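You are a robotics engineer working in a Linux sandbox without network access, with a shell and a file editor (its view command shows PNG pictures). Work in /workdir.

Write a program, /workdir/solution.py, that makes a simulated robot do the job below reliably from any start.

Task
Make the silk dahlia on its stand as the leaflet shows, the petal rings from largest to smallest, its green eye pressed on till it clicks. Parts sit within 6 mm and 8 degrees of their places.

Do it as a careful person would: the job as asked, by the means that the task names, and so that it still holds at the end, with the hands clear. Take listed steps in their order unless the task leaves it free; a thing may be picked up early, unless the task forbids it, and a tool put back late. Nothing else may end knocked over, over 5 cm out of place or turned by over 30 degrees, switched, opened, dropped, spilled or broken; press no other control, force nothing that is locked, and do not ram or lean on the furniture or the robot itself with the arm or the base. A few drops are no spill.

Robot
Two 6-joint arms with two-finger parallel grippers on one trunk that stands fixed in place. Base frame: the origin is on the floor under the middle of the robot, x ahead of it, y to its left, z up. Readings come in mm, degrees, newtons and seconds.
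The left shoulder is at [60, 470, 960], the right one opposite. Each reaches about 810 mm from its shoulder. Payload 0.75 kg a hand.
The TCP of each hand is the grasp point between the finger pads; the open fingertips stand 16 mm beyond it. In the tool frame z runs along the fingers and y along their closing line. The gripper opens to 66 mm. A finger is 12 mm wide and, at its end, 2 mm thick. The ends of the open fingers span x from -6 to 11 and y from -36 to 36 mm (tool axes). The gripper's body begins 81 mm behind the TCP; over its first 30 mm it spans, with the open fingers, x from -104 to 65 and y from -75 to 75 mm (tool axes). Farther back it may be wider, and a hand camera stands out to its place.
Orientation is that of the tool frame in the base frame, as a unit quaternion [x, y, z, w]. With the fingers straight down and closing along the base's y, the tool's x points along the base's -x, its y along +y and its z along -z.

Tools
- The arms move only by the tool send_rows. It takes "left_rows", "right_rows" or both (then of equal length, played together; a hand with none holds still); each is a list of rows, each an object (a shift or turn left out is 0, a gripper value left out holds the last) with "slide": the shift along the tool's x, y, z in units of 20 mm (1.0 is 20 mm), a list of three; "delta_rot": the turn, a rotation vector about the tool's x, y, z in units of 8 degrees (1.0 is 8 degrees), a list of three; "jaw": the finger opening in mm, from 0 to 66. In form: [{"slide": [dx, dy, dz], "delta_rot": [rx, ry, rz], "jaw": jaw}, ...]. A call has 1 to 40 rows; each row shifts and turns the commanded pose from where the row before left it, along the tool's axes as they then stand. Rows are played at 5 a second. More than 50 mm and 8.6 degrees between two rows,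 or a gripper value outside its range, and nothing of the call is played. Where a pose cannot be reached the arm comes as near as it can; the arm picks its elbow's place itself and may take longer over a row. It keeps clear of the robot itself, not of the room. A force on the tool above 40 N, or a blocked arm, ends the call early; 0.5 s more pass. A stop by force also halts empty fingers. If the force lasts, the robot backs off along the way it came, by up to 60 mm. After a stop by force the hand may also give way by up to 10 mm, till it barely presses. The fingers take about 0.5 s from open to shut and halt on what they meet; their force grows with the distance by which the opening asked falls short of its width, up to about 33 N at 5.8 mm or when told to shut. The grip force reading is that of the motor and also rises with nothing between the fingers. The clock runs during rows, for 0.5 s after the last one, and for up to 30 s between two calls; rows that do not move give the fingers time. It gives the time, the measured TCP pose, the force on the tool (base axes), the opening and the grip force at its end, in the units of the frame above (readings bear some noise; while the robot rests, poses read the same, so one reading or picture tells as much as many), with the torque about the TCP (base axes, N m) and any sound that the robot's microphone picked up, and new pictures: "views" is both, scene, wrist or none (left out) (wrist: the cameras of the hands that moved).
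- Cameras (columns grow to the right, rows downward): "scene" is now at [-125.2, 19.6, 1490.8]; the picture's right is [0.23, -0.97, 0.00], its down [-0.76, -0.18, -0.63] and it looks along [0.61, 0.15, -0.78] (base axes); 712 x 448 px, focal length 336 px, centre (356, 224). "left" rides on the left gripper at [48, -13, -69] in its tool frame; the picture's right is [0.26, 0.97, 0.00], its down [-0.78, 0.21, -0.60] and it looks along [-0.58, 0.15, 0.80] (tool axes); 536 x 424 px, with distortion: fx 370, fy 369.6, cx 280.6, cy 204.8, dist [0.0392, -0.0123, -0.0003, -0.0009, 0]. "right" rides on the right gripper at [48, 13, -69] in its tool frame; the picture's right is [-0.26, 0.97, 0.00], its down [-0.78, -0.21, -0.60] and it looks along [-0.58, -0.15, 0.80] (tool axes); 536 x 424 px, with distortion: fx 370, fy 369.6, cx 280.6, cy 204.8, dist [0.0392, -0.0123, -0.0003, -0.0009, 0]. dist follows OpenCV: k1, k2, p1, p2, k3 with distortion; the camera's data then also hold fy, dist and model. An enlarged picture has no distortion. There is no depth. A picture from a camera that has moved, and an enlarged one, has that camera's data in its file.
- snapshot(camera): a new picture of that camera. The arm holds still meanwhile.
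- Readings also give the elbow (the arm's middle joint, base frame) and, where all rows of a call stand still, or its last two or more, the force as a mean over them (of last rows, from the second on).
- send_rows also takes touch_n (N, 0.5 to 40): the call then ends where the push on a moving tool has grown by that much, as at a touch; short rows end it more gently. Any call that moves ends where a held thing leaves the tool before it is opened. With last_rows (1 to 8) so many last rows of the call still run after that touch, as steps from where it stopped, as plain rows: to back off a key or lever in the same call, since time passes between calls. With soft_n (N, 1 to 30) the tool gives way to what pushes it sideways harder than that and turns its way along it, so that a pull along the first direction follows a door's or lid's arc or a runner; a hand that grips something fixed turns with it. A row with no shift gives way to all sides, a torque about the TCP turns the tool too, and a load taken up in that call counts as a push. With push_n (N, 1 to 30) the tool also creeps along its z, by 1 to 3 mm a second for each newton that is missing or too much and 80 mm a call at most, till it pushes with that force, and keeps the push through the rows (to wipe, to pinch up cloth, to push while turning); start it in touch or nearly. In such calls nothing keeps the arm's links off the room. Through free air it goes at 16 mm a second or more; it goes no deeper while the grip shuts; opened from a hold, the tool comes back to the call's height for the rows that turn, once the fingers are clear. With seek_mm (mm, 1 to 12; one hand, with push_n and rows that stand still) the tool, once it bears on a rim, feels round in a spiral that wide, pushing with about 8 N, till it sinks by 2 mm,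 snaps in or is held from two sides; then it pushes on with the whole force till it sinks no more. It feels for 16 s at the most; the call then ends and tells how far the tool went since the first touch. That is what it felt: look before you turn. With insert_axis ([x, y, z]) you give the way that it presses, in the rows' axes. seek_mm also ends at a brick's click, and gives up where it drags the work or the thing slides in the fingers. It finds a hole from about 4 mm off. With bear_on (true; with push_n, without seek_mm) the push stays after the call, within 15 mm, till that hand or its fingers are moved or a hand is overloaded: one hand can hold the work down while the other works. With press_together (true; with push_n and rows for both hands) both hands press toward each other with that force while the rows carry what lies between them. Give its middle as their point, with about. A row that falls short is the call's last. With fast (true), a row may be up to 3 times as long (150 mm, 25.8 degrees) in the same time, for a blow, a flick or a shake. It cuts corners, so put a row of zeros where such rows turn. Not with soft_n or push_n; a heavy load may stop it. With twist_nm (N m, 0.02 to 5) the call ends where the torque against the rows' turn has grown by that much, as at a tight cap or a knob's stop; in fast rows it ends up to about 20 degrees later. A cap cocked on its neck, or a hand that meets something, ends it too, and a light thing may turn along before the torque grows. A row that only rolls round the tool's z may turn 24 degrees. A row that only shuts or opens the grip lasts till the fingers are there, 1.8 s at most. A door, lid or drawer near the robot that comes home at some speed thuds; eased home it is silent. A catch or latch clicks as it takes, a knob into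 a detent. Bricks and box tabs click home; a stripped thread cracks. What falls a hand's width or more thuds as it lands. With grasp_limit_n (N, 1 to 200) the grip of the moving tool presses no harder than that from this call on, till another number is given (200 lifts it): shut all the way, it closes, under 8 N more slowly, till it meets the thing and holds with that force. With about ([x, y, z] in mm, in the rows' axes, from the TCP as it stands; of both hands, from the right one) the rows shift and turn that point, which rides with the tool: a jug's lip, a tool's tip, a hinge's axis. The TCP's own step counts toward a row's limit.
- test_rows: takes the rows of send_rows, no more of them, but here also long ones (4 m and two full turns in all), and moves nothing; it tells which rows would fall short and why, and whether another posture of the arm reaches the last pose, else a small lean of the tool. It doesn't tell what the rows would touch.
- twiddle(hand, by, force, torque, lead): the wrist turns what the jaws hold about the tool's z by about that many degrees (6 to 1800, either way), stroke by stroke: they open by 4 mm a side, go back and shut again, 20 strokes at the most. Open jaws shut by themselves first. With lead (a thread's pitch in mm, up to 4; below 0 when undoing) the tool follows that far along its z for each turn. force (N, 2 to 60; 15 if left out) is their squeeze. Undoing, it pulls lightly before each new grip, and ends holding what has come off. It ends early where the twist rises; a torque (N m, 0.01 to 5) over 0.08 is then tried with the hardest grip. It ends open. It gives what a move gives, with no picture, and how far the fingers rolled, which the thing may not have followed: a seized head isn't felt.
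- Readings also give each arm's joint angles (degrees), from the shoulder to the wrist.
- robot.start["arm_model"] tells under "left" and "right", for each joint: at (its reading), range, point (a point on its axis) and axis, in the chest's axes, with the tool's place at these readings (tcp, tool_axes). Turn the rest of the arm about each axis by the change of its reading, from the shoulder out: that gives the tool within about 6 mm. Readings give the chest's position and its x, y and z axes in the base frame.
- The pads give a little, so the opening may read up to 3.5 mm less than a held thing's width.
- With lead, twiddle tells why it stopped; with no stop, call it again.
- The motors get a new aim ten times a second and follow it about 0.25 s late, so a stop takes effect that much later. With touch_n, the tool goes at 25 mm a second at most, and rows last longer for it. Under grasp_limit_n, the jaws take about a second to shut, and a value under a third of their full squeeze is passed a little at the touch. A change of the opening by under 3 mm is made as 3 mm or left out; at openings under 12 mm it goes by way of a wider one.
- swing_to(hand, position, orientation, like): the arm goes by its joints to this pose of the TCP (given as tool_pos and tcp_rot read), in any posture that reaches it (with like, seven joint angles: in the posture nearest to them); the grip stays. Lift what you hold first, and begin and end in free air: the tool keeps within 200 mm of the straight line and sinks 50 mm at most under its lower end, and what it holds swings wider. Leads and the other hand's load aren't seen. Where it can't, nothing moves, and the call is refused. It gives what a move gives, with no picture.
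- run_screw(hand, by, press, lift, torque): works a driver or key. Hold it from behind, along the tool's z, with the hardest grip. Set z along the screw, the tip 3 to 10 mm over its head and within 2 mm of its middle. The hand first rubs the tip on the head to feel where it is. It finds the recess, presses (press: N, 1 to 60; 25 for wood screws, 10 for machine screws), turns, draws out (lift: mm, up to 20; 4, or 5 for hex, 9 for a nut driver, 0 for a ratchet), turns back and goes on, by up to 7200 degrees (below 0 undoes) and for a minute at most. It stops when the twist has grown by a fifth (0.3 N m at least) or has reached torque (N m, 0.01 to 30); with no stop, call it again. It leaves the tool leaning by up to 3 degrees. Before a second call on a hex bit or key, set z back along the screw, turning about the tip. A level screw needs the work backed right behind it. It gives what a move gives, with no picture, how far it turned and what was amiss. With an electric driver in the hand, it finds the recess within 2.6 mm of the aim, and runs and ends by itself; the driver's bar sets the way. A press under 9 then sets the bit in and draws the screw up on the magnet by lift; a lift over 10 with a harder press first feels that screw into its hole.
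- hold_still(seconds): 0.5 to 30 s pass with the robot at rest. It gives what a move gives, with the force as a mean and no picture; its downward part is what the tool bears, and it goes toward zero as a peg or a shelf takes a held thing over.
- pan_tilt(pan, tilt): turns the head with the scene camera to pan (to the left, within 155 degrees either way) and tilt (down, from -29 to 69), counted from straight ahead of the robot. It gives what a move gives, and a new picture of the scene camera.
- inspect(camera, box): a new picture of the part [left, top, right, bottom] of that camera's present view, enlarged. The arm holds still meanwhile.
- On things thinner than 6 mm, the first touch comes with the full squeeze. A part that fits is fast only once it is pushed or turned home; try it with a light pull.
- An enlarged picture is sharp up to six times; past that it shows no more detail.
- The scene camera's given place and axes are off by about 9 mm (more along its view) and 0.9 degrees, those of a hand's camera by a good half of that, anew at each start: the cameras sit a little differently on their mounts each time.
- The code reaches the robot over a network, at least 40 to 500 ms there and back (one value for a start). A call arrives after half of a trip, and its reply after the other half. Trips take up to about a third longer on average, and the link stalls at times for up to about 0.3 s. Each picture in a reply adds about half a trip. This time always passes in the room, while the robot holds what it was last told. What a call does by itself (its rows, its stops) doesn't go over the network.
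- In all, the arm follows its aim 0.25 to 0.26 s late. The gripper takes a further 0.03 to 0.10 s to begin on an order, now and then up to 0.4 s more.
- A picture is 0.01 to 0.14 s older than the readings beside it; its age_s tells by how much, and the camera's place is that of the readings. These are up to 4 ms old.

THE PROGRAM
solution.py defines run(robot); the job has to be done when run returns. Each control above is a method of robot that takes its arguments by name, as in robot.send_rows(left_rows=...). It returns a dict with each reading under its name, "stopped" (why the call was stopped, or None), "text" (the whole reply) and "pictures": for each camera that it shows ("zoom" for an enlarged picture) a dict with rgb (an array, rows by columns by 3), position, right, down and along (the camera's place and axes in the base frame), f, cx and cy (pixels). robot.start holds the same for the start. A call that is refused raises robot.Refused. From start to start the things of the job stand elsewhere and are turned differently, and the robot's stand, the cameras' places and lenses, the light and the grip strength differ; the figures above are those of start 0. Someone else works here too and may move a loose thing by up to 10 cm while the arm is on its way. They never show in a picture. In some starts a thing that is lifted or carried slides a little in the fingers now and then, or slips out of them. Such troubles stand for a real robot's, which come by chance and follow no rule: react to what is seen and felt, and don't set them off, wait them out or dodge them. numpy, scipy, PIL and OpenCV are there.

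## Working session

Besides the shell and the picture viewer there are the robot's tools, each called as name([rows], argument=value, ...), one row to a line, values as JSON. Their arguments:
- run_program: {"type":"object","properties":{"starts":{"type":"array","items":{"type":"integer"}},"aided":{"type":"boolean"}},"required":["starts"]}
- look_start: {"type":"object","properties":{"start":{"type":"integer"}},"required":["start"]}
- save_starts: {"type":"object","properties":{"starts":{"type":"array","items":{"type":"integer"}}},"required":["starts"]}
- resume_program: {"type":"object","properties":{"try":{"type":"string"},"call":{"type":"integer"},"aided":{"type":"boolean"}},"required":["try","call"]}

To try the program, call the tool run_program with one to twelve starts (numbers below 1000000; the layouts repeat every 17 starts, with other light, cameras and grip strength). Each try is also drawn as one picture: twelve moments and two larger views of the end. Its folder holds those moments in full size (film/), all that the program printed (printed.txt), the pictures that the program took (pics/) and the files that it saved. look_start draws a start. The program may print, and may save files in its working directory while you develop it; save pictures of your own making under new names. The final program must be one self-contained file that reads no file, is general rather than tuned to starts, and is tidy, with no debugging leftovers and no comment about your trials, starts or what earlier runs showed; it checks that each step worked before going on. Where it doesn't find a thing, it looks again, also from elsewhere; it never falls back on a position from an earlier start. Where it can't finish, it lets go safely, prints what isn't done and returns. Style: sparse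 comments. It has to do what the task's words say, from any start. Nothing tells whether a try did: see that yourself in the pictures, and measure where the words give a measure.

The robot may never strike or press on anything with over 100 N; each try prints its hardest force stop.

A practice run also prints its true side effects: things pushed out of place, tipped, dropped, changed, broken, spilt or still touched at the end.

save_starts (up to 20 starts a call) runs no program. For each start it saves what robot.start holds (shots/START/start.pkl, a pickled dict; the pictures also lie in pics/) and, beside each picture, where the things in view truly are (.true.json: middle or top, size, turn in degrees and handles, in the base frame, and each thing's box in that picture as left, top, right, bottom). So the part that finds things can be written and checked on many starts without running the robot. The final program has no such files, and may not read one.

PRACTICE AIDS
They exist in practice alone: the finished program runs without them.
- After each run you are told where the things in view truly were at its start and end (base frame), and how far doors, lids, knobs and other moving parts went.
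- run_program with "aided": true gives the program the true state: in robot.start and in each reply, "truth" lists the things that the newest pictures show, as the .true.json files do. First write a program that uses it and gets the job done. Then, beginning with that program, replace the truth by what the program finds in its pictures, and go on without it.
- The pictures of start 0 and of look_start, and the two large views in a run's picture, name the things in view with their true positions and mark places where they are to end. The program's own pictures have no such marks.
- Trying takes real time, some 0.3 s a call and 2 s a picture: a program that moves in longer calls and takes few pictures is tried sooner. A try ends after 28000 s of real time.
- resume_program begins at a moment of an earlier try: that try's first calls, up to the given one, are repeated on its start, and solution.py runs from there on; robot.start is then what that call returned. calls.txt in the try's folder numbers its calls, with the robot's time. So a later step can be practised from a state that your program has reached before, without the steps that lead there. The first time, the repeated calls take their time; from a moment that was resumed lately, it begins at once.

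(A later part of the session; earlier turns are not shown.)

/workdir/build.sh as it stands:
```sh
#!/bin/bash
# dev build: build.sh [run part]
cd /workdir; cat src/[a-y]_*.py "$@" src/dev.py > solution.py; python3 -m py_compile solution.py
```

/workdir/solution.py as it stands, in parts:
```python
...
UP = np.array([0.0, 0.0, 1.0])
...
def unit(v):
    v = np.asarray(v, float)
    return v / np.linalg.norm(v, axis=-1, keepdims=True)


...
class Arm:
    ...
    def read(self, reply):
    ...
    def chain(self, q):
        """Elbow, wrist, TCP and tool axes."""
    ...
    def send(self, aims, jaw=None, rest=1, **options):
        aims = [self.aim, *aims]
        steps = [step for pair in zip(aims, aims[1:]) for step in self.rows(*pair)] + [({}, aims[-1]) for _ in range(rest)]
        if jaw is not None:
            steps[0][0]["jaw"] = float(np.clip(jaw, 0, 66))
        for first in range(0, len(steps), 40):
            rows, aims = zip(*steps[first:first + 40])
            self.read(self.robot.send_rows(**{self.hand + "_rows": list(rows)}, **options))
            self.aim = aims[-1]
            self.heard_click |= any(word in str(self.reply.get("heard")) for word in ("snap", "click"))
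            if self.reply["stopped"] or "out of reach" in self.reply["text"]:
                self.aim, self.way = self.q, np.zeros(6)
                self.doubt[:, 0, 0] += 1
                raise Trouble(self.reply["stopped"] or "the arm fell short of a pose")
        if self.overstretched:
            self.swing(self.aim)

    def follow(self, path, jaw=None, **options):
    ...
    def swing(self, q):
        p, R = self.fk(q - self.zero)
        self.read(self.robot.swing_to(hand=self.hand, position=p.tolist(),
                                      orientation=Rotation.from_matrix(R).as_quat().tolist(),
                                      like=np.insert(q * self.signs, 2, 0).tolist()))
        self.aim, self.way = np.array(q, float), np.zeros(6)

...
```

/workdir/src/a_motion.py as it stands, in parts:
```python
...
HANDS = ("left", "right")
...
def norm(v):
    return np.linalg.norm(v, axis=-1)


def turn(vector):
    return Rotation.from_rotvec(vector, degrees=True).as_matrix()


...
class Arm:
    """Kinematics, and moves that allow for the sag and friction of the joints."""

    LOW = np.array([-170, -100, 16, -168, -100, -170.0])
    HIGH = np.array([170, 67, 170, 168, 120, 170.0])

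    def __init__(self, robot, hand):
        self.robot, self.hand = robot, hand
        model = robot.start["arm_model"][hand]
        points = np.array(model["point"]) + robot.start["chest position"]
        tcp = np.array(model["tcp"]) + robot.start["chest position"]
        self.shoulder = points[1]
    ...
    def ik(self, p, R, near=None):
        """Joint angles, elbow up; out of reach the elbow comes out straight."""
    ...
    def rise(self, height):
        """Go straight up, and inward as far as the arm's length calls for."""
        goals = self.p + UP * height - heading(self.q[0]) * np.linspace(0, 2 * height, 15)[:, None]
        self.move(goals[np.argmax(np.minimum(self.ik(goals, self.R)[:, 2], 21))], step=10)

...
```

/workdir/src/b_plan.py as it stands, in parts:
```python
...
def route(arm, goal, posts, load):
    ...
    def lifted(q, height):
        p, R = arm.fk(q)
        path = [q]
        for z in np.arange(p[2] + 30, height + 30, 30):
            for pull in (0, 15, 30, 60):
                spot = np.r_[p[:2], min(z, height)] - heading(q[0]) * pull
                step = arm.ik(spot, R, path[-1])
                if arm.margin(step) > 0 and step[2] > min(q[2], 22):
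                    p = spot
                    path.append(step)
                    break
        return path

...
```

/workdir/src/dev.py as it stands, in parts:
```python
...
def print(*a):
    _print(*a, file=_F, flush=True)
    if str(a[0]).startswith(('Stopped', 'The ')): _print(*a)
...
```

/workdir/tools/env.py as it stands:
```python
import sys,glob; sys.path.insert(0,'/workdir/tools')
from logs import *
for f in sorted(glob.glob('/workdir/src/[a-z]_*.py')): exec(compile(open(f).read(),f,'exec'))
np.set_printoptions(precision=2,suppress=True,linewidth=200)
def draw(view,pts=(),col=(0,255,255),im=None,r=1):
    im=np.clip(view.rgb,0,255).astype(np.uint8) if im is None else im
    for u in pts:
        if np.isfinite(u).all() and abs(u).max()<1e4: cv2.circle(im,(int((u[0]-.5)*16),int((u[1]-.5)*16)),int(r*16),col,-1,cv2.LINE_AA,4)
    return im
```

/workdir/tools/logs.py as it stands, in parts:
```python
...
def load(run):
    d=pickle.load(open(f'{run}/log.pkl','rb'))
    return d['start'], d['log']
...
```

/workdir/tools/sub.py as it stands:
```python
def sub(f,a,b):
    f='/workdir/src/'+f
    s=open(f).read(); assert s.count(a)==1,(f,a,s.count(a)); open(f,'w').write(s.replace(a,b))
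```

```bash
cd /workdir && for r in 053 054 055 056; do echo "## $r"; head -30 runs/${r}_start120/printed.txt | cut -c1-260; done; python3 - <<'E'
import pickle
d=pickle.load(open('runs/051_start120/log.pkl','rb'))
print(d['start']['arm_model']['right'])
E
```

```text
## 053
[66.2, 64.3, 0.0, 1.3, -41.1, 114.9, -97.0] [390.2, -15.3, 1000.8]
[66.2, 65.1, 0.0, 2.8, -40.8, 114.6, -96.5] [390.2, -14.6, 986.6] 1.2000000000000455
## 054
[66.1, 64.3, 0.0, 1.4, -41.4, 118.3, -98.5] [384.0, -25.8, 1000.9] 0.9000000000000341
## 055
[372.7, -84.8, 1065.1] [66.0, 30.0, 0.0, 55.0, -41.0, 100.0, -97.0] [65.3, 61.2, 0.0, 1.5, -46.2, 123.2, -112.5] [384.3, -53.6, 1036.8] 415.0 ht_tcp_rot: [0.914, -0.216, 0.291, 0.179] right_contact_force: [-0.3, -2.4, -4.0] right_wrist_torque: [0.08, -0.03, 0.
[262.1, -183.2, 1129.1] [66.0, -5.0, 0.0, 85.0, -20.0, 95.0, -97.0] [64.6, 44.0, 0.0, 1.9, -31.4, 126.8, -116.9] [339.1, -75.9, 1161.8] 416.5 ight_tcp_rot: [0.963, -0.163, 0.211, 0.036] right_contact_force: [1.0, 1.6, -1.6] right_wrist_torque: [0.0, -0.07, -0.
## 056
4 4 [66.2, 64.3, 0.0, 1.3, -41.1, 114.9, -97.0] [390.3, -15.3, 1000.4] False None
-4 4 [66.2, 64.4, 0.0, 1.4, -41.0, 114.9, -97.0] [390.2, -15.2, 1000.2] False None
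10 3 [66.2, 64.5, 0.0, 1.4, -41.0, 114.2, -96.4] [391.8, -13.3, 998.8] False None
-10 4 [66.2, 64.6, 0.0, 1.4, -41.0, 114.2, -96.4] [391.8, -13.2, 998.5] False None
20 2 [66.2, 61.6, 0.0, 10.3, -39.9, 108.9, -93.2] [396.9, -5.6, 984.9] False None
-20 4 [66.2, 64.5, 0.0, 2.0, -40.7, 114.4, -96.2] [390.6, -13.8, 995.8] False None
40 1 [66.2, 62.0, 0.0, 9.5, -40.0, 109.3, -93.4] [396.7, -5.5, 985.9] True None
-40 4 [66.2, 64.4, 0.0, 2.0, -40.8, 114.8, -96.3] [389.5, -14.9, 996.5] False None
-15 3 [66.2, 64.4, 0.0, 2.0, -40.8, 114.8, -96.3] [389.6, -14.9, 996.6] False None
{'at': [24.44, -11.49, 0.0, 106.4, 0.2, 85.88, 24.3], 'range': [[-175.0, 175.0], [-104.0, 70.0], [0.0, 0.0], [2.0, 178.0], [-175.0, 175.0], [-105.0, 126.0], [-175.0, 175.0]], 'point': [[60.0, -470.0, -48.1], [60.0, -470.0, 0.0], [60.0, -470.0, 0.0], [58.7, -470.6, 305.9], [240.1, -388.1, 288.7], [330.8, -346.9, 280.2], [329.4, -347.2, 175.5]], 'axis': [[0.0, 0.0, 1.0], [-0.4138, 0.9104, 0.0], [0.0, 0.0, 0.0], [-0.4138, 0.9104, 0.0], [0.9071, 0.4122, -0.0855], [-0.4135, 0.9105, 0.0035], [-0.0139, -0.0025, -0.9999]], 'slides': [False, False, False, False, False, False, False], 'tcp': [328.1, -347.4, 80.5], 'tool_axes': [[-0.9999, -0.0014, 0.0131], [-0.0014, 1.0, -0.0025], [-0.0131, -0.0025, -0.9999]]}
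```

```bash
cd /workdir && cat solution.py | tail -50; python3 - <<'E'
import pickle, glob, numpy as np
np.set_printoptions(precision=1, suppress=True, linewidth=200)
for d in sorted(glob.glob('runs/0[45][0-9]_start*')):
    if d[5:8] not in ('047','048','049','050','051'): continue
    try: L=pickle.load(open(d+'/log.pkl','rb'))['log']
    except Exception: continue
    q=np.array([[e['r']['left_joint angles'][3],e['r']['right_joint angles'][3]] for e in L if 'left_joint angles' in e['r']])
    m=q.min(1)
    print(d[5:], int(d.split('start')[1])%17, q.min(0), [(m<k).sum() for k in (14,18,22,26,30)], sum('out of reach' in e['r'].get('text','') for e in L))
E
```

```text
                free = self.lower(goal, point, [0], way, 0.7)
        return (goal - self.at(point)) @ way

    def sink(self, goal, point, depth):
        """Go down past the goal in small steps; False if the load lands there."""
        for _ in range(9):
            height = (self.at(point) - goal)[2]
            if height < -depth or not self.lower(goal, point, [height - 2.5], within=0.9 if height > 1 else 5):
                break
        return (self.at(point) - goal)[2] < -depth

    def unload(self):
        """Take the push off the tool, so that it doesn't jump when it comes free."""
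        if self.force[2] > 4:
            self.follow([self.q])

    def aside(self, goal, point, way=-UP):
        return norm(across(goal - self.at(point), way))

    def at(self, point):
        return self.p + self.R @ point

    def arc(self, start, goal):
        (p0, R0), (p1, R1) = self.fk(start), self.fk(goal)
        count = int(max(norm(p1 - p0) / 35, np.abs(goal - start).max() / 7)) + 1
        return np.linspace(start, goal, count + 1)[1:]

    def swing(self, q):
        p, R = self.fk(q - self.zero)
        self.read(self.robot.swing_to(hand=self.hand, position=p.tolist(),
                                      orientation=Rotation.from_matrix(R).as_quat().tolist(),
                                      like=np.insert(q * self.signs, 2, 0).tolist()))
        self.aim, self.way = np.array(q, float), np.zeros(6)

    def grip(self, jaw, **options):
        self.send([], jaw, rest=2, **options)

def run(robot):
    class R:
        start={**robot.start,'arm_model':{'left': {'at': [55.09, 31.16, 0.0, 63.03, 0.05, 86.79, 54.74], 'range': [[-175.0, 175.0], [-104.0, 70.0], [0.0, 0.0], [2.0, 178.0], [-175.0, 175.0], [-105.0, 126.0], [-175.0, 175.0]], 'point': [[60.0, 470.0, -48.0], [60.0, 470.0, 0.0], [60.0, 470.0, 0.0], [178.0, 300.9, 225.9], [292.1, 137.3, 211.3], [349.2, 55.6, 204.0], [348.1, 57.0, 99.3]], 'axis': [[0.0, 0.0, -1.0], [0.8201, 0.5723, 0.0], [0.0, 0.0, 0.0], [0.8201, 0.5723, 0.0], [-0.5708, 0.8179, 0.073], [0.82, 0.5723, -0.0008], [0.0104, -0.0135, 0.9999]], 'slides': [False, False, False, False, False, False, False], 'tcp': [347.2, 58.2, 4.3], 'tool_axes': [[-0.9999, 0.0052, 0.0097], [0.0053, 0.9999, 0.0134], [-0.0096, 0.0135, -0.9999]]}, 'right': {'at': [24.44, -11.49, 0.0, 106.4, 0.2, 85.88, 24.3], 'range': [[-175.0, 175.0], [-104.0, 70.0], [0.0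, 0.0], [2.0, 178.0], [-175.0, 175.0], [-105.0, 126.0], [-175.0, 175.0]], 'point': [[60.0, -470.0, -48.1], [60.0, -470.0, 0.0], [60.0, -470.0, 0.0], [58.7, -470.6, 305.9], [240.1, -388.1, 288.7], [330.8, -346.9, 280.2], [329.4, -347.2, 175.5]], 'axis': [[0.0, 0.0, 1.0], [-0.4138, 0.9104, 0.0], [0.0, 0.0, 0.0], [-0.4138, 0.9104, 0.0], [0.9071, 0.4122, -0.0855], [-0.4135, 0.9105, 0.0035], [-0.0139, -0.0025, -0.9999]], 'slides': [False, False, False, False, False, False, False], 'tcp': [328.1, -347.4, 80.5], 'tool_axes': [[-0.9999, -0.0014, 0.0131], [-0.0014, 1.0, -0.0025], [-0.0131, -0.0025, -0.9999]]}}}
    a=Arm(R,'right')
    def go(d,n):
        w=unit(a.chain(a.q)[1]-a.shoulder)
        r=robot.send_rows(right_rows=[dict(slide=(a.R.T@w*d/n/20).tolist())]*n+[{}]); a.read(r)
        print(d,n,r['right_joint angles'],r['right_tool_pos'],'reach' in r['text'],r['stopped'])
        return r['right_joint angles'][3]
    for d,n in ((4,4),(10,3),(20,2),(40,1)):
        go(d,n)
        if go(-d,4)>13: break
    go(-15,3)
047_start85 0 [24.7 23.4] [np.int64(0), np.int64(0), np.int64(0), np.int64(7), np.int64(10)] 0
047_start87 2 [35.7 25.5] [np.int64(0), np.int64(0), np.int64(0), np.int64(2), np.int64(2)] 0
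047_start89 4 [26.9 29.1] [np.int64(0), np.int64(0), np.int64(0), np.int64(0), np.int64(4)] 0
047_start92 7 [38.  23.9] [np.int64(0), np.int64(0), np.int64(0), np.int64(6), np.int64(11)] 0
047_start95 10 [28.7 28. ] [np.int64(0), np.int64(0), np.int64(0), np.int64(0), np.int64(3)] 0
048_start85 0 [21.8 41.4] [np.int64(0), np.int64(0), np.int64(4), np.int64(4), np.int64(19)] 0
048_start87 2 [26.2 18.5] [np.int64(0), np.int64(0), np.int64(8), np.int64(10), np.int64(15)] 0
048_start89 4 [26.1 28.6] [np.int64(0), np.int64(0), np.int64(0), np.int64(0), np.int64(2)] 0
048_start92 7 [26.7 29.5] [np.int64(0), np.int64(0), np.int64(0), np.int64(0), np.int64(2)] 0
048_start95 10 [26.8 28.9] [np.int64(0), np.int64(0), np.int64(0), np.int64(0), np.int64(5)] 0
048_start96 11 [40.2 32. ] [np.int64(0), np.int64(0), np.int64(0), np.int64(0), np.int64(0)] 0
049_start102 0 [30.1 29.3] [np.int64(0), np.int64(0), np.int64(0), np.int64(0), np.int64(1)] 0
049_start103 1 [25.5 30.5] [np.int64(0), np.int64(0), np.int64(0), np.int64(1), np.int64(2)] 0
049_start104 2 [32.6 31.1] [np.int64(0), np.int64(0), np.int64(0), np.int64(0), np.int64(0)] 0
049_start105 3 [31.3 24.5] [np.int64(0), np.int64(0), np.int64(0), np.int64(1), np.int64(1)] 0
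049_start106 4 [36.2 30.2] [np.int64(0), np.int64(0), np.int64(0), np.int64(0), np.int64(0)] 0
049_start107 5 [27.3 30.3] [np.int64(0), np.int64(0), np.int64(0), np.int64(0), np.int64(1)] 0
049_start109 7 [29.6 29.8] [np.int64(0), np.int64(0), np.int64(0), np.int64(0), np.int64(2)] 0
049_start112 10 [35.1 26. ] [np.int64(0), np.int64(0), np.int64(0), np.int64(0), np.int64(1)] 0
050_start108 6 [35.6 22.5] [np.int64(0), np.int64(0), np.int64(0), np.int64(1), np.int64(2)] 0
050_start110 8 [39.2 52.9] [np.int64(0), np.int64(0), np.int64(0), np.int64(0), np.int64(0)] 0
050_start111 9 [31.5 28.6] [np.int64(0), np.int64(0), np.int64(0), np.int64(0), np.int64(3)] 0
050_start113 11 [39.6 26. ] [np.int64(0), np.int64(0), np.int64(0), np.int64(0), np.int64(1)] 0
050_start114 12 [33. 28.] [np.int64(0), np.int64(0), np.int64(0), np.int64(0), np.int64(2)] 0
050_start115 13 [32.7 26.2] [np.int64(0), np.int64(0), np.int64(0), np.int64(0), np.int64(2)] 0
050_start116 14 [28.9 29.4] [np.int64(0), np.int64(0), np.int64(0), np.int64(0), np.int64(2)] 0
050_start117 15 [32.9 30.9] [np.int64(0), np.int64(0), np.int64(0), np.int64(0), np.int64(0)] 0
051_start110 8 [23.7 28.6] [np.int64(0), np.int64(0), np.int64(0), np.int64(5), np.int64(14)] 0
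051_start118 16 [30.1 29.9] [np.int64(0), np.int64(0), np.int64(0), np.int64(0), np.int64(2)] 0
051_start119 0 [21.8 29.9] [np.int64(0), np.int64(0), np.int64(1), np.int64(2), np.int64(3)] 0
051_start120 1 [30.7  1.3] [np.int64(61), np.int64(61), np.int64(61), np.int64(61), np.int64(61)] 19
051_start121 2 [30.  30.9] [np.int64(0), np.int64(0), np.int64(0), np.int64(0), np.int64(0)] 0
051_start122 3 [31.5 27.8] [np.int64(0), np.int64(0), np.int64(0), np.int64(0), np.int64(1)] 0
051_start123 4 [33.5 32.9] [np.int64(0), np.int64(0), np.int64(0), np.int64(0), np.int64(0)] 0
051_start124 5 [30.4 29.9] [np.int64(0), np.int64(0), np.int64(0), np.int64(0), np.int64(1)] 0
```

```bash
cd /workdir && cat > tools/elb.py <<'E'
import sys; sys.path.insert(0,'/workdir/tools')
from env import *
def cmds(run):
    start,L=load(run)
    class R_: pass
    R_.start=start
    arms={h:Arm(R_,h) for h in HANDS}
    last={h:(np.array(start[h+'_tool_pos']),Rotation.from_quat(start[h+'_tcp_rot']).as_matrix()) for h in HANDS}
    for e in L:
        r=e['r']
        for h in HANDS:
            rows=e['args'].get(h+'_rows')
            if rows and 'left_tool_pos' in r:
                # backward from the end reading
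                p,R=np.array(r[h+'_tool_pos']),Rotation.from_quat(r[h+'_tcp_rot']).as_matrix()
                p0,R0=last[h]
                a=arms[h]; el=[]
                for row in rows:
                    p0=p0+R0@np.array(row.get('slide',[0,0,0]))*20; R0=R0@turn(np.array(row.get('delta_rot',[0,0,0]))*8)
                    el.append(norm(p0-a.links[2]*R0[:,2]-a.shoulder)-a.links[:2].sum())
                yield e['n'],h,np.array(el),r[h+'_joint angles'][3],norm(p0-p)
            if h+'_tool_pos' in r: last[h]=np.array(r[h+'_tool_pos']),Rotation.from_quat(r[h+'_tcp_rot']).as_matrix()
for pre in sys.argv[1:]:
  for run in sorted(glob.glob('/workdir/runs/'+pre+'*')):
    out=[(n,h,el,q,d) for n,h,el,q,d in cmds(run) if el.max()>-3]
    print(run[-12:],len(out),[(n,h[0],round(el.max(),1),len(el),q) for n,h,el,q,d in out][:6])
    if run.endswith('051_start120'): print(out[0][2])
E
python3 tools/elb.py 048 049 050 051 | sed 's/np.float64//g' | cut -c1-220
```

```text
/048_start85 1 [(331, 'l', (-2.8), 40, 104.5)]
/048_start87 7 [(82, 'r', (-0.0), 40, 89.9), (140, 'r', (-0.5), 18, 20.9), (141, 'r', (-2.2), 2, 20.1), (142, 'r', (-1.9), 2, 18.6), (146, 'r', (-1.2), 2, 19.0), (147, 'r', (-1.3), 2, 18.5)]
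/048_start89 0 []
/048_start92 0 []
/048_start95 0 []
/048_start96 1 [(74, 'r', (-3.0), 21, 32.0)]
049_start102 1 [(148, 'r', (-1.9), 17, 43.3)]
049_start103 2 [(170, 'r', (-0.8), 13, 34.9), (430, 'l', (-1.8), 16, 39.9)]
049_start104 1 [(83, 'r', (-1.1), 40, 87.1)]
049_start105 2 [(180, 'r', (-2.5), 25, 116.0), (608, 'r', (-1.8), 40, 35.2)]
049_start106 5 [(68, 'r', (-1.7), 19, 83.7), (71, 'r', (-2.3), 21, 30.8), (147, 'l', (-2.0), 34, 141.4), (392, 'l', (-2.3), 34, 40.0), (420, 'l', (-1.3), 37, 45.1)]
049_start107 4 [(141, 'l', (-1.0), 37, 130.0), (163, 'l', (0.4), 40, 132.2), (174, 'l', (-1.2), 36, 49.0), (456, 'l', (-1.7), 22, 41.8)]
049_start109 3 [(223, 'r', (-1.2), 40, 29.8), (224, 'r', (-1.5), 20, 35.3), (395, 'l', (-1.1), 36, 39.7)]
049_start112 1 [(390, 'l', (-0.4), 37, 38.6)]
050_start108 2 [(679, 'r', (-2.9), 40, 22.5), (680, 'r', (-0.2), 12, 38.5)]
050_start110 0 []
050_start111 0 []
050_start113 1 [(513, 'l', (-0.9), 25, 54.3)]
050_start114 0 []
050_start115 4 [(141, 'l', (-1.2), 32, 149.4), (151, 'l', (-2.5), 31, 40.4), (206, 'r', (-1.1), 40, 26.2), (468, 'l', (-2.2), 36, 34.6)]
050_start116 1 [(146, 'l', (-1.5), 30, 46.5)]
050_start117 1 [(220, 'r', (-2.6), 12, 34.1)]
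051_start110 0 []
051_start118 0 []
051_start119 5 [(86, 'r', (-1.7), 25, 124.7), (147, 'l', (-1.1), 33, 52.2), (447, 'l', (-2.5), 26, 21.8), (449, 'l', (0.1), 24, 79.4), (516, 'l', (0.2), 34, 47.8)]
051_start120 30 [(235, 'r', (-0.4), 40, 1.3), (236, 'r', (-2.3), 1, 1.3), (238, 'r', (15.8), 15, 2.1), (241, 'r', (78.7), 13, 1.8), (244, 'r', (85.4), 18, 2.0), (245, 'r', (-2.4), 15, 3.7)]
[-38.91 -36.04 -31.66 -25.8  -18.53  -9.97  -3.86  -0.35  -0.9   -1.14  -1.38  -1.63  -1.88  -2.14  -2.41  -2.69  -2.97  -3.26  -3.56  -3.87  -4.18  -4.49  -4.82  -5.15  -5.49  -5.83  -6.18  -6.54
  -6.9   -7.27  -7.64  -8.02  -8.41  -8.81  -9.21  -9.61 -15.14 -11.5  -22.33 -22.33]
051_start121 4 [(75, 'r', (-0.6), 20, 34.0), (78, 'r', (-1.1), 26, 60.5), (84, 'r', (-0.1), 19, 35.4), (87, 'r', (-0.8), 25, 115.2)]
051_start122 0 []
051_start123 1 [(473, 'l', (0.4), 35, 33.5)]
051_start124 0 []
```

```bash
cd /workdir && python3 - <<'E'
s=open('solution.py').read()
head=s[:s.index("    a=Arm(R,'right')")]
head=head.replace("        if self.overstretched:\n            self.swing(self.aim)\n","")
open('solution.py','w').write(head+'''    a=Arm(R,'right')
    def show(t): print(t, np.round(a.q,1), np.round(a.p), a.reply['stopped'])
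    a.aim=a.q
    for k in range(4):
        q=a.q.copy()
        up=q+[0,-22,0,0,0,0]; up[2]=a.crook
        try:
            a.send([up]); show('up')
            a.send([up+[0,8,9,0,0,0],up+[0,9,22,0,0,0]]); show('down')
        except Trouble as e: show(e)
        if a.q[2]>13: break
''')
E
grep -n "overstretched" solution.py
```

```text
105:        self.overstretched = self.motors[2] < self.crook - 2
```

resume_program(try="051_start120", call=236, aided=true)

```text
start 120: the program crashed; ended at 414 s after 0 calls; force stops 0; side effects: none; picture: runs/057_start120/film.png
truly, at the start (base frame, mm): flower stand middle [397.0, -22.0, 760.0], turned 150.0 degrees; dahlia stem middle [570.0, -413.0, 837.0], turned -90.0 degrees; dahlia leaf collar middle [532.0, -295.0, 757.0], turned -90.0 degrees; dahlia leaf collar middle [599.0, -295.0, 757.0], turned -90.0 degrees; dahlia calyx middle [464.0, -254.0, 754.0], turned -90.0 degrees; petal ring middle [564.0, 324.0, 754.0], turned -108.0 degrees; petal ring middle [366.0, 146.0, 758.0], turned -164.0 degrees; petal ring middle [299.0, 351.0, 757.0], turned -160.0 degrees; petal ring middle [561.0, 175.0, 761.0], turned -135.0 degrees; petal ring middle [349.0, -265.0, 762.0], turned 27.0 degrees; petal ring middle [418.0, -447.0, 760.0], turned 105.0 degrees; stamen crown middle [523.0, -434.0, 755.0], turned 156.0 degrees; flower eye middle [593.0, -478.0, 747.0], turned -56.0 degrees; dahlia parts board middle [452.0, 232.0, 747.0], turned -93.0 degrees; dahlia trimmings board middle [483.0, -334.0, 757.0], turned -90.0 degrees; dahlia leaflet middle [753.0, -85.0, 873.0], turned -89.0 degrees
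truly, at the end (base frame, mm): flower stand middle [397.0, -22.0, 760.0], turned 150.0 degrees; dahlia stem middle [398.0, -22.0, 835.0], turned -60.0 degrees; dahlia leaf collar middle [398.0, -22.0, 811.0], turned 45.0 degrees; dahlia leaf collar middle [599.0, -295.0, 757.0], turned -90.0 degrees; dahlia calyx middle [464.0, -254.0, 754.0], turned -90.0 degrees; petal ring middle [564.0, 324.0, 754.0], turned -108.0 degrees; petal ring middle [366.0, 146.0, 758.0], turned -164.0 degrees; petal ring middle [299.0, 351.0, 757.0], turned -160.0 degrees; petal ring middle [561.0, 175.0, 761.0], turned -135.0 degrees; petal ring middle [349.0, -265.0, 762.0], turned 27.0 degrees; stamen crown middle [523.0, -434.0, 755.0], turned 156.0 degrees; dahlia parts board middle [452.0, 232.0, 747.0], turned -93.0 degrees; dahlia leaflet middle [753.0, -85.0, 873.0], turned -89.0 degrees; dahlia trimmings board middle [483.0, -334.0, 757.0], turned -90.0 degrees
Traceback (most recent call last):
  File "solution.py", line 322, in run
    a.send([up]); show('up')
    ~~~~~~^^^^^^
  File "solution.py", line 188, in send
    self.read(self.robot.send_rows(**{self.hand + "_rows": list(rows)}, **options))
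              ^^^^^^^^^^^^^^^^^^^^
AttributeError: type object 'R' has no attribute 'send_rows'
```

```bash
cd /workdir && sed -i "s/    a=Arm(R,'right')/    a=Arm(R,'right'); a.robot=robot/" solution.py && tail -14 solution.py | cut -c1-120
```

```text
def run(robot):
    class R:
        start={**robot.start,'arm_model':{'left': {'at': [55.09, 31.16, 0.0, 63.03, 0.05, 86.79, 54.74], 'range': [[-175
    a=Arm(R,'right'); a.robot=robot
    def show(t): print(t, np.round(a.q,1), np.round(a.p), a.reply['stopped'])
    a.aim=a.q
    for k in range(4):
        q=a.q.copy()
        up=q+[0,-22,0,0,0,0]; up[2]=a.crook
        try:
            a.send([up]); show('up')
            a.send([up+[0,8,9,0,0,0],up+[0,9,22,0,0,0]]); show('down')
        except Trouble as e: show(e)
        if a.q[2]>13: break
```

resume_program(try="051_start120", call=236, aided=true)

```text
start 120: the program ran to its end; ended at 418 s after 2 calls; force stops 0; side effects: none; picture: runs/058_start120/film.png
truly, at the start (base frame, mm): flower stand middle [397.0, -22.0, 760.0], turned 150.0 degrees; dahlia stem middle [570.0, -413.0, 837.0], turned -90.0 degrees; dahlia leaf collar middle [532.0, -295.0, 757.0], turned -90.0 degrees; dahlia leaf collar middle [599.0, -295.0, 757.0], turned -90.0 degrees; dahlia calyx middle [464.0, -254.0, 754.0], turned -90.0 degrees; petal ring middle [564.0, 324.0, 754.0], turned -108.0 degrees; petal ring middle [366.0, 146.0, 758.0], turned -164.0 degrees; petal ring middle [299.0, 351.0, 757.0], turned -160.0 degrees; petal ring middle [561.0, 175.0, 761.0], turned -135.0 degrees; petal ring middle [349.0, -265.0, 762.0], turned 27.0 degrees; petal ring middle [418.0, -447.0, 760.0], turned 105.0 degrees; stamen crown middle [523.0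, -434.0, 755.0], turned 156.0 degrees; flower eye middle [593.0, -478.0, 747.0], turned -56.0 degrees; dahlia parts board middle [452.0, 232.0, 747.0], turned -93.0 degrees; dahlia trimmings board middle [483.0, -334.0, 757.0], turned -90.0 degrees; dahlia leaflet middle [753.0, -85.0, 873.0], turned -89.0 degrees
truly, at the end (base frame, mm): flower stand middle [397.0, -22.0, 760.0], turned 150.0 degrees; dahlia stem middle [398.0, -22.0, 835.0], turned -60.0 degrees; dahlia leaf collar middle [398.0, -22.0, 811.0], turned 45.0 degrees; dahlia leaf collar middle [599.0, -295.0, 757.0], turned -90.0 degrees; dahlia calyx middle [464.0, -254.0, 754.0], turned -90.0 degrees; petal ring middle [564.0, 324.0, 754.0], turned -108.0 degrees; petal ring middle [366.0, 146.0, 758.0], turned -164.0 degrees; petal ring middle [299.0, 351.0, 757.0], turned -160.0 degrees; petal ring middle [561.0, 175.0, 761.0], turned -135.0 degrees; petal ring middle [349.0, -265.0, 762.0], turned 27.0 degrees; dahlia parts board middle [452.0, 232.0, 747.0], turned -93.0 degrees
up [ 66.1  28.5  21.  -36.9 105.7 -87.2] [ 361.  -76. 1238.] None
down [ 65.9  45.7  21.5 -38.6 112.1 -92.3] [ 378.  -42. 1080.] None
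```

```bash
cd /workdir && python3 - <<'E'
s=open('solution.py').read()
head=s[:s.index("    def show(t)")]
open('solution.py','w').write(head+'''    def show(t): print(t, a.reply['right_joint angles'], np.round(a.p), a.reply['stopped'], 'reach' in a.reply['text'])
    def arc(deg, radial, n):
        w=a.chain(a.q)[1]-a.shoulder
        ax=unit(np.cross(UP,w))
        pts=[turn(ax*deg*s)@w*(1+radial*s/norm(w)) for s in np.linspace(0,1,n+1)]
        return [dict(slide=(a.R.T@d/20).tolist()) for d in np.diff(pts,axis=0)]
    def play(rows,t): a.read(robot.send_rows(right_rows=rows+[{}])); show(t)
    for out in (6,12,25):
        play(arc(-12,0,5),'up')
        play(arc(0,out,2),'out')
        play(arc(6,0,2),'down')
        play(arc(6,-out-10,2),'down in')
        if a.reply['right_joint angles'][3]>13: break
''')
E
```

```text
(no output)
```

resume_program(try="051_start120", call=236, aided=true)

```text
start 120: the program ran to its end; ended at 431 s after 12 calls; force stops 0; side effects: none; picture: runs/059_start120/film.png
truly, at the start (base frame, mm): flower stand middle [397.0, -22.0, 760.0], turned 150.0 degrees; dahlia stem middle [570.0, -413.0, 837.0], turned -90.0 degrees; dahlia leaf collar middle [532.0, -295.0, 757.0], turned -90.0 degrees; dahlia leaf collar middle [599.0, -295.0, 757.0], turned -90.0 degrees; dahlia calyx middle [464.0, -254.0, 754.0], turned -90.0 degrees; petal ring middle [564.0, 324.0, 754.0], turned -108.0 degrees; petal ring middle [366.0, 146.0, 758.0], turned -164.0 degrees; petal ring middle [299.0, 351.0, 757.0], turned -160.0 degrees; petal ring middle [561.0, 175.0, 761.0], turned -135.0 degrees; petal ring middle [349.0, -265.0, 762.0], turned 27.0 degrees; petal ring middle [418.0, -447.0, 760.0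], turned 105.0 degrees; stamen crown middle [523.0, -434.0, 755.0], turned 156.0 degrees; flower eye middle [593.0, -478.0, 747.0], turned -56.0 degrees; dahlia parts board middle [452.0, 232.0, 747.0], turned -93.0 degrees; dahlia trimmings board middle [483.0, -334.0, 757.0], turned -90.0 degrees; dahlia leaflet middle [753.0, -85.0, 873.0], turned -89.0 degrees
truly, at the end (base frame, mm): flower stand middle [397.0, -22.0, 760.0], turned 150.0 degrees; dahlia stem middle [400.0, -20.0, 834.0], turned -60.0 degrees; dahlia leaf collar middle [399.0, -20.0, 811.0], turned 43.0 degrees; dahlia leaf collar middle [599.0, -295.0, 757.0], turned -90.0 degrees; dahlia calyx middle [464.0, -254.0, 754.0], turned -90.0 degrees; petal ring middle [564.0, 324.0, 754.0], turned -108.0 degrees; petal ring middle [366.0, 146.0, 758.0], turned -164.0 degrees; petal ring middle [299.0, 351.0, 757.0], turned -160.0 degrees; petal ring middle [561.0, 175.0, 761.0], turned -135.0 degrees; dahlia parts board middle [452.0, 232.0, 747.0], turned -93.0 degrees; dahlia trimmings board middle [483.0, -334.0, 757.0], turned -90.0 degrees; dahlia leaflet middle [753.0, -85.0, 873.0], turned -89.0 degrees
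up [66.2, 60.8, 0.0, 2.5, -42.2, 118.9, -99.8] [ 382.  -31. 1030.] stopped in row 6 (right hand): the arm was blocked; the commanded pose is now the measured one False
out [66.2, 59.1, 0.0, 6.9, -41.6, 117.1, -98.1] [ 383.  -30. 1026.] None True
down [66.2, 63.3, 0.0, 7.4, -39.7, 112.4, -93.6] [391. -11. 982.] None False
down in [66.2, 71.3, 0.0, 2.1, -39.4, 112.8, -92.5] [392.  -7. 927.] None False
up [66.0, 66.7, 0.0, 2.0, -40.9, 118.5, -96.9] [384. -25. 974.] None False
out [66.0, 61.7, 0.0, 1.9, -42.4, 121.0, -100.4] [ 379.  -37. 1024.] None False
down [66.0, 66.1, 0.0, 1.7, -40.7, 116.2, -96.0] [389. -19. 981.] None False
down in [66.0, 69.5, 0.0, 1.7, -39.9, 115.4, -93.9] [389. -15. 947.] None False
up [66.0, 69.5, 0.0, 1.6, -40.0, 115.4, -93.9] [390. -15. 948.] stopped in row 6 (right hand): the arm was blocked; the commanded pose is now the measured one False
out [66.0, 67.7, 0.0, 7.6, -39.3, 113.1, -91.7] [390. -14. 938.] None True
down [66.0, 70.7, 0.0, 10.8, -37.6, 107.4, -87.0] [395.  -3. 889.] None False
down in [66.0, 56.7, 0.0, 51.1, -36.2, 86.6, -70.5] [383. -32. 827.] None False
```

```bash
cd /workdir && cat tools/sub.py && python3 - <<'E'
import sys; sys.path.insert(0,'tools')
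from sub import sub
sub('a_motion.py',"        if self.overstretched:\n            self.swing(self.aim)\n","")
sub('a_motion.py',"        self.overstretched = self.motors[2] < self.crook - 2\n","")
sub('a_motion.py',"LOW = np.array([-170, -100, 16, -168, -100, -170.0])","LOW = np.array([-170, -100, 24, -168, -100, -170.0])  # a nearly straight elbow could bend the wrong way")
sub('a_motion.py',"self.ik(goals, self.R)[:, 2], 21))","self.ik(goals, self.R)[:, 2], 28))")
sub('b_plan.py',"step[2] > min(q[2], 22)","step[2] > min(q[2], 28)")
E
./build.sh
```

```text
def sub(f,a,b):
    f='/workdir/src/'+f
    s=open(f).read(); assert s.count(a)==1,(f,a,s.count(a)); open(f,'w').write(s.replace(a,b))
```

run_program(starts=[119,120,125,126,127,128,129,130], aided=true)

```text
start 119: the program ran to its end; ended at 1593 s after 870 calls; force stops 0; side effects: none; picture: runs/060_start119/film.png
truly, at the start (base frame, mm): flower stand middle [484.0, -75.0, 760.0], turned 155.0 degrees; dahlia stem middle [652.0, -358.0, 837.0], turned -90.0 degrees; dahlia leaf collar middle [613.0, -240.0, 757.0], turned -90.0 degrees; dahlia leaf collar middle [710.0, -249.0, 757.0], turned 178.0 degrees; dahlia calyx middle [520.0, -244.0, 754.0], turned -176.0 degrees; petal ring middle [635.0, 403.0, 751.0], turned 94.0 degrees; petal ring middle [502.0, 157.0, 757.0], turned 125.0 degrees; petal ring middle [457.0, 392.0, 760.0], turned 159.0 degrees; petal ring middle [661.0, 166.0, 761.0], turned 29.0 degrees; petal ring middle [436.0, -332.0, 762.0], turned -140.0 degrees; petal ring middle [714.0, -317.0, 760.0], turned 15.0 degrees; stamen crown middle [552.0, -406.0, 752.0], turned 108.0 degrees; flower eye middle [502.0, -316.0, 755.0], turned -178.0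 degrees; dahlia parts board middle [567.0, 278.0, 747.0], turned -93.0 degrees; dahlia trimmings board middle [565.0, -280.0, 757.0], turned -90.0 degrees
truly, at the end (base frame, mm): flower stand middle [484.0, -75.0, 760.0], turned 155.0 degrees; dahlia leaf collar middle [483.0, -76.0, 829.0], turned -38.0 degrees; dahlia leaf collar middle [484.0, -76.0, 811.0], turned 143.0 degrees; petal ring middle [483.0, -77.0, 856.0], turned -33.0 degrees; petal ring middle [483.0, -76.0, 869.0], turned 158.0 degrees; petal ring middle [483.0, -76.0, 881.0], turned -40.0 degrees; petal ring middle [482.0, -77.0, 891.0], turned -80.0 degrees; petal ring middle [482.0, -77.0, 900.0], turned 135.0 degrees; petal ring middle [482.0, -78.0, 907.0], turned -45.0 degrees; stamen crown middle [482.0, -78.0, 911.0], turned -180.0 degrees; flower eye middle [482.0, -78.0, 921.0], turned 25.0 degrees

start 120: the program ran to its end; ended at 1311 s after 821 calls; force stops 0; side effects: none; picture: runs/060_start120/film.png
truly, at the start (base frame, mm): flower stand middle [397.0, -22.0, 760.0], turned 150.0 degrees; dahlia stem middle [570.0, -413.0, 837.0], turned -90.0 degrees; dahlia leaf collar middle [532.0, -295.0, 757.0], turned -90.0 degrees; dahlia leaf collar middle [599.0, -295.0, 757.0], turned -90.0 degrees; dahlia calyx middle [464.0, -254.0, 754.0], turned -90.0 degrees; petal ring middle [564.0, 324.0, 754.0], turned -108.0 degrees; petal ring middle [366.0, 146.0, 758.0], turned -164.0 degrees; petal ring middle [299.0, 351.0, 757.0], turned -160.0 degrees; petal ring middle [561.0, 175.0, 761.0], turned -135.0 degrees; petal ring middle [349.0, -265.0, 762.0], turned 27.0 degrees; petal ring middle [418.0, -447.0, 760.0], turned 105.0 degrees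; stamen crown middle [523.0, -434.0, 755.0], turned 156.0 degrees; flower eye middle [593.0, -478.0, 747.0], turned -56.0 degrees; dahlia parts board middle [452.0, 232.0, 747.0], turned -93.0 degrees; dahlia trimmings board middle [483.0, -334.0, 757.0], turned -90.0 degrees; dahlia leaflet middle [753.0, -85.0, 873.0], turned -89.0 degrees
truly, at the end (base frame, mm): flower stand middle [397.0, -22.0, 760.0], turned 150.0 degrees; dahlia leaf collar middle [397.0, -23.0, 811.0], turned -118.0 degrees; dahlia leaf collar middle [397.0, -22.0, 829.0], turned 63.0 degrees; petal ring middle [397.0, -22.0, 856.0], turned -159.0 degrees; petal ring middle [397.0, -22.0, 869.0], turned -116.0 degrees; petal ring middle [397.0, -23.0, 881.0], turned 28.0 degrees; petal ring middle [397.0, -22.0, 891.0], turned -44.0 degrees; petal ring middle [395.0, -23.0, 901.0], turned 143.0 degrees; petal ring middle [380.0, -21.0, 919.0], turned -101.0 degrees; stamen crown middle [377.0, -20.0, 922.0], turned -143.0 degrees; flower eye middle [593.0, -478.0, 747.0], turned -56.0 degrees; dahlia trimmings board middle [483.0, -334.0, 757.0], turned -90.0 degrees
Stopped, as the stem's tip is not where it was expected. Not in place: stamen crown, eye.

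start 125: the program ran to its end; ended at 1813 s after 972 calls; force stops 0; side effects: none; picture: runs/060_start125/film.png
truly, at the start (base frame, mm): flower stand middle [440.0, -38.0, 760.0], turned -58.0 degrees; dahlia stem middle [552.0, -358.0, 837.0], turned -90.0 degrees; dahlia leaf collar middle [513.0, -240.0, 757.0], turned -90.0 degrees; dahlia leaf collar middle [594.0, -199.0, 757.0], turned -117.0 degrees; dahlia calyx middle [445.0, -200.0, 754.0], turned -90.0 degrees; petal ring middle [625.0, 350.0, 748.0], turned 108.0 degrees; petal ring middle [327.0, 261.0, 758.0], turned 83.0 degrees; petal ring middle [447.0, 400.0, 760.0], turned 42.0 degrees; petal ring middle [447.0, 241.0, 761.0], turned 71.0 degrees; petal ring middle [312.0, -147.0, 755.0], turned 174.0 degrees; petal ring middle [627.0, -316.0, 754.0], turned -18.0 degrees; stamen crown middle [591.0, -390.0, 755.0], turned 95.0 degrees; flower eye middle [452.0, -376.0, 755.0], turned 25.0 degrees; dahlia trimmings board middle [465.0, -280.0, 757.0], turned -90.0 degrees; dahlia parts board middle [450.0, 330.0, 747.0], turned -94.0 degrees; dahlia leaflet middle [773.0, 32.0, 873.0], turned -89.0 degrees
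truly, at the end (base frame, mm): flower stand middle [440.0, -38.0, 760.0], turned -58.0 degrees; dahlia leaf collar middle [439.0, -39.0, 811.0], turned -67.0 degrees; dahlia leaf collar middle [438.0, -39.0, 829.0], turned -62.0 degrees; petal ring middle [438.0, -40.0, 856.0], turned 63.0 degrees; petal ring middle [439.0, -40.0, 869.0], turned -93.0 degrees; petal ring middle [438.0, -40.0, 881.0], turned -166.0 degrees; petal ring middle [438.0, -41.0, 891.0], turned -163.0 degrees; petal ring middle [439.0, -41.0, 901.0], turned 180.0 degrees; petal ring middle [441.0, -59.0, 916.0], turned 118.0 degrees; stamen crown middle [523.0, -501.0, 747.0], turned 122.0 degrees; flower eye middle [452.0, -376.0, 755.0], turned 25.0 degrees; dahlia parts board middle [451.0, 330.0, 747.0], turned -94.0 degrees
Stopped, as the stem's tip is not where it was expected. Not in place: stamen crown, eye.

start 126: the program ran to its end; ended at 1296 s after 829 calls; force stops 0; side effects: none; picture: runs/060_start126/film.png
truly, at the start (base frame, mm): flower stand middle [414.0, 54.0, 760.0], turned -13.0 degrees; dahlia stem middle [602.0, -308.0, 837.0], turned -90.0 degrees; dahlia leaf collar middle [569.0, -196.0, 757.0], turned 77.0 degrees; dahlia leaf collar middle [630.0, -190.0, 757.0], turned -90.0 degrees; dahlia calyx middle [495.0, -150.0, 754.0], turned -90.0 degrees; petal ring middle [661.0, 471.0, 754.0], turned -36.0 degrees; petal ring middle [476.0, 274.0, 758.0], turned 125.0 degrees; petal ring middle [484.0, 468.0, 760.0], turned -73.0 degrees; petal ring middle [360.0, 418.0, 754.0], turned -19.0 degrees; petal ring middle [385.0, -97.0, 755.0], turned 111.0 degrees; petal ring middle [411.0, -363.0, 753.0], turned 60.0 degrees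; stamen crown middle [459.0, -254.0, 755.0], turned -123.0 degrees; flower eye middle [641.0, -313.0, 755.0], turned 131.0 degrees; dahlia trimmings board middle [515.0, -230.0, 757.0], turned -90.0 degrees; dahlia parts board middle [531.0, 381.0, 747.0], turned -90.0 degrees
truly, at the end (base frame, mm): flower stand middle [414.0, 54.0, 760.0], turned -13.0 degrees; dahlia leaf collar middle [415.0, 53.0, 829.0], turned 145.0 degrees; dahlia leaf collar middle [415.0, 54.0, 811.0], turned -35.0 degrees; dahlia calyx middle [416.0, 53.0, 844.0], turned -25.0 degrees; petal ring middle [416.0, 53.0, 856.0], turned -122.0 degrees; petal ring middle [417.0, 53.0, 869.0], turned 124.0 degrees; petal ring middle [416.0, 53.0, 881.0], turned -33.0 degrees; petal ring middle [416.0, 53.0, 891.0], turned 31.0 degrees; petal ring middle [417.0, 53.0, 900.0], turned 3.0 degrees; petal ring middle [417.0, 53.0, 907.0], turned -98.0 degrees; stamen crown middle [417.0, 53.0, 911.0], turned 36.0 degrees; flower eye middle [417.0, 53.0, 921.0], turned -107.0 degrees; dahlia parts board middle [531.0, 381.0, 747.0], turned -90.0 degrees

start 127: the program ran to its end; ended at 1372 s after 758 calls; force stops 0; side effects: none; picture: runs/060_start127/film.png
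truly, at the start (base frame, mm): flower stand middle [469.0, -54.0, 760.0], turned -163.0 degrees; dahlia stem middle [552.0, -358.0, 837.0], turned -90.0 degrees; dahlia leaf collar middle [513.0, -240.0, 757.0], turned -90.0 degrees; dahlia leaf collar middle [613.0, -176.0, 757.0], turned 92.0 degrees; dahlia calyx middle [441.0, -162.0, 754.0], turned 95.0 degrees; petal ring middle [591.0, 420.0, 754.0], turned -49.0 degrees; petal ring middle [424.0, 172.0, 756.0], turned 95.0 degrees; petal ring middle [330.0, 310.0, 760.0], turned 22.0 degrees; petal ring middle [594.0, 183.0, 761.0], turned 129.0 degrees; petal ring middle [355.0, -181.0, 762.0], turned 101.0 degrees; petal ring middle [459.0, -412.0, 754.0], turned 140.0 degrees; stamen crown middle [621.0, -350.0, 752.0], turned 120.0 degrees; dahlia trimmings board middle [465.0, -280.0, 757.0], turned -90.0 degrees; dahlia parts board middle [474.0, 300.0, 747.0], turned -89.0 degrees
truly, at the end (base frame, mm): flower stand middle [469.0, -54.0, 760.0], turned -163.0 degrees; dahlia leaf collar middle [468.0, -55.0, 811.0], turned -64.0 degrees; dahlia leaf collar middle [468.0, -54.0, 829.0], turned 110.0 degrees; petal ring middle [468.0, -56.0, 856.0], turned 174.0 degrees; petal ring middle [468.0, -55.0, 869.0], turned 131.0 degrees; petal ring middle [467.0, -56.0, 881.0], turned -161.0 degrees; petal ring middle [467.0, -56.0, 891.0], turned 45.0 degrees; petal ring middle [467.0, -56.0, 900.0], turned 42.0 degrees; petal ring middle [467.0, -56.0, 907.0], turned -127.0 degrees; stamen crown middle [467.0, -56.0, 911.0], turned 101.0 degrees; flower eye middle [467.0, -57.0, 921.0], turned -137.0 degrees; dahlia parts board middle [474.0, 300.0, 747.0], turned -89.0 degrees; dahlia trimmings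 board middle [465.0, -280.0, 757.0], turned -90.0 degrees

start 128: the program ran to its end; ended at 2379 s after 1276 calls; force stops 0; side effects: none; picture: runs/060_start128/film.png
truly, at the start (base frame, mm): flower stand middle [457.0, -10.0, 760.0], turned 129.0 degrees; dahlia stem middle [558.0, -321.0, 837.0], turned -91.0 degrees; dahlia leaf collar middle [521.0, -202.0, 757.0], turned -91.0 degrees; dahlia leaf collar middle [588.0, -203.0, 757.0], turned -91.0 degrees; dahlia calyx middle [453.0, -161.0, 754.0], turned -91.0 degrees; petal ring middle [547.0, 394.0, 754.0], turned -87.0 degrees; petal ring middle [397.0, 243.0, 758.0], turned -65.0 degrees; petal ring middle [367.0, 434.0, 760.0], turned -52.0 degrees; petal ring middle [580.0, 260.0, 761.0], turned 171.0 degrees; petal ring middle [336.0, -147.0, 762.0], turned 101.0 degrees; petal ring middle [608.0, -351.0, 760.0], turned -51.0 degrees; stamen crown middle [394.0, -346.0, 755.0], turned -153.0 degrees; flower eye middle [361.0, -231.0, 755.0], turned 22.0 degrees; dahlia trimmings board middle [472.0, -241.0, 757.0], turned -91.0 degrees; dahlia parts board middle [468.0, 334.0, 747.0], turned -87.0 degrees
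truly, at the end (base frame, mm): flower stand middle [457.0, -10.0, 760.0], turned 129.0 degrees; dahlia leaf collar middle [457.0, -10.0, 811.0], turned -44.0 degrees; dahlia leaf collar middle [456.0, -10.0, 829.0], turned -46.0 degrees; dahlia calyx middle [456.0, -11.0, 844.0], turned 117.0 degrees; petal ring middle [456.0, -11.0, 856.0], turned 148.0 degrees; petal ring middle [456.0, -11.0, 869.0], turned 73.0 degrees; petal ring middle [455.0, -12.0, 881.0], turned 73.0 degrees; petal ring middle [456.0, -12.0, 891.0], turned -109.0 degrees; petal ring middle [456.0, -12.0, 900.0], turned 143.0 degrees; petal ring middle [535.0, -504.0, 752.0], turned 2.0 degrees; stamen crown middle [455.0, -12.0, 902.0], turned 64.0 degrees; flower eye middle [360.0, -232.0, 755.0], turned 22.0 degrees; dahlia parts board middle [468.0, 334.0, 747.0], turned -87.0 degrees
Stopped, as the stamen crown is not to be seen. Not in place: stamen crown, eye.

start 129: the program ran to its end; ended at 2340 s after 1338 calls; force stops 0; side effects: none; picture: runs/060_start129/film.png
truly, at the start (base frame, mm): flower stand middle [467.0, 85.0, 760.0], turned 151.0 degrees; dahlia stem middle [555.0, -282.0, 837.0], turned -96.0 degrees; dahlia leaf collar middle [529.0, -161.0, 757.0], turned -96.0 degrees; dahlia leaf collar middle [595.0, -168.0, 757.0], turned -96.0 degrees; dahlia calyx middle [323.0, -116.0, 750.0], turned 93.0 degrees; petal ring middle [558.0, 495.0, 754.0], turned -89.0 degrees; petal ring middle [348.0, 314.0, 758.0], turned 106.0 degrees; petal ring middle [340.0, 507.0, 760.0], turned -24.0 degrees; petal ring middle [481.0, 335.0, 761.0], turned 122.0 degrees; petal ring middle [333.0, -201.0, 762.0], turned 72.0 degrees; petal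 ring middle [393.0, -319.0, 754.0], turned -158.0 degrees; stamen crown middle [459.0, -306.0, 755.0], turned 175.0 degrees; flower eye middle [589.0, -255.0, 755.0], turned 40.0 degrees; dahlia trimmings board middle [477.0, -196.0, 757.0], turned -96.0 degrees
truly, at the end (base frame, mm): flower stand middle [467.0, 85.0, 760.0], turned 151.0 degrees; dahlia leaf collar middle [467.0, 85.0, 811.0], turned -45.0 degrees; dahlia leaf collar middle [467.0, 86.0, 829.0], turned -43.0 degrees; dahlia calyx middle [468.0, 86.0, 844.0], turned -39.0 degrees; petal ring middle [468.0, 86.0, 856.0], turned 26.0 degrees; petal ring middle [468.0, 86.0, 869.0], turned 178.0 degrees; petal ring middle [468.0, 86.0, 881.0], turned 18.0 degrees; petal ring middle [469.0, 87.0, 891.0], turned -174.0 degrees; petal ring middle [468.0, 86.0, 901.0], turned -117.0 degrees; petal ring middle [458.0, 70.0, 917.0], turned -23.0 degrees; stamen crown middle [469.0, 87.0, 905.0], turned 45.0 degrees; flower eye middle [589.0, -255.0, 755.0], turned 40.0 degrees; dahlia parts board middle [434.0, 401.0, 747.0], turned -87.0 degrees
Stopped, as the stamen crown is not to be seen. Not in place: stamen crown, eye.

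start 130: the program ran to its end; ended at 1539 s after 776 calls; force stops 0; side effects: none; picture: runs/060_start130/film.png
truly, at the start (base frame, mm): flower stand middle [474.0, 111.0, 760.0], turned 25.0 degrees; dahlia stem middle [555.0, -268.0, 837.0], turned -87.0 degrees; dahlia leaf collar middle [510.0, -153.0, 757.0], turned -87.0 degrees; dahlia leaf collar middle [592.0, -116.0, 757.0], turned -81.0 degrees; dahlia calyx middle [449.0, -154.0, 754.0], turned -98.0 degrees; petal ring middle [602.0, 438.0, 754.0], turned 14.0 degrees; petal ring middle [392.0, 307.0, 758.0], turned 163.0 degrees; petal ring middle [443.0, 448.0, 760.0], turned 51.0 degrees; petal ring middle [538.0, 287.0, 761.0], turned 74.0 degrees; petal ring middle [316.0, -93.0, 762.0], turned 150.0 degrees; petal ring middle [364.0, -217.0, 760.0], turned 142.0 degrees; stamen crown middle [507.0, -266.0, 755.0], turned -44.0 degrees; flower eye middle [592.0, -307.0, 755.0], turned -112.0 degrees; dahlia trimmings board middle [464.0, -195.0, 757.0], turned -87.0 degrees; dahlia parts board middle [464.0, 335.0, 747.0], turned -96.0 degrees
truly, at the end (base frame, mm): flower stand middle [474.0, 111.0, 760.0], turned 25.0 degrees; dahlia leaf collar middle [474.0, 113.0, 829.0], turned -36.0 degrees; dahlia leaf collar middle [474.0, 113.0, 811.0], turned -36.0 degrees; petal ring middle [474.0, 114.0, 856.0], turned -12.0 degrees; petal ring middle [474.0, 114.0, 869.0], turned 55.0 degrees; petal ring middle [474.0, 114.0, 881.0], turned 109.0 degrees; petal ring middle [473.0, 114.0, 891.0], turned 68.0 degrees; petal ring middle [474.0, 115.0, 900.0], turned 52.0 degrees; petal ring middle [474.0, 115.0, 907.0], turned -36.0 degrees; stamen crown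 middle [474.0, 115.0, 911.0], turned 66.0 degrees; flower eye middle [474.0, 115.0, 921.0], turned -134.0 degrees; dahlia parts board middle [464.0, 335.0, 747.0], turned -96.0 degrees
```

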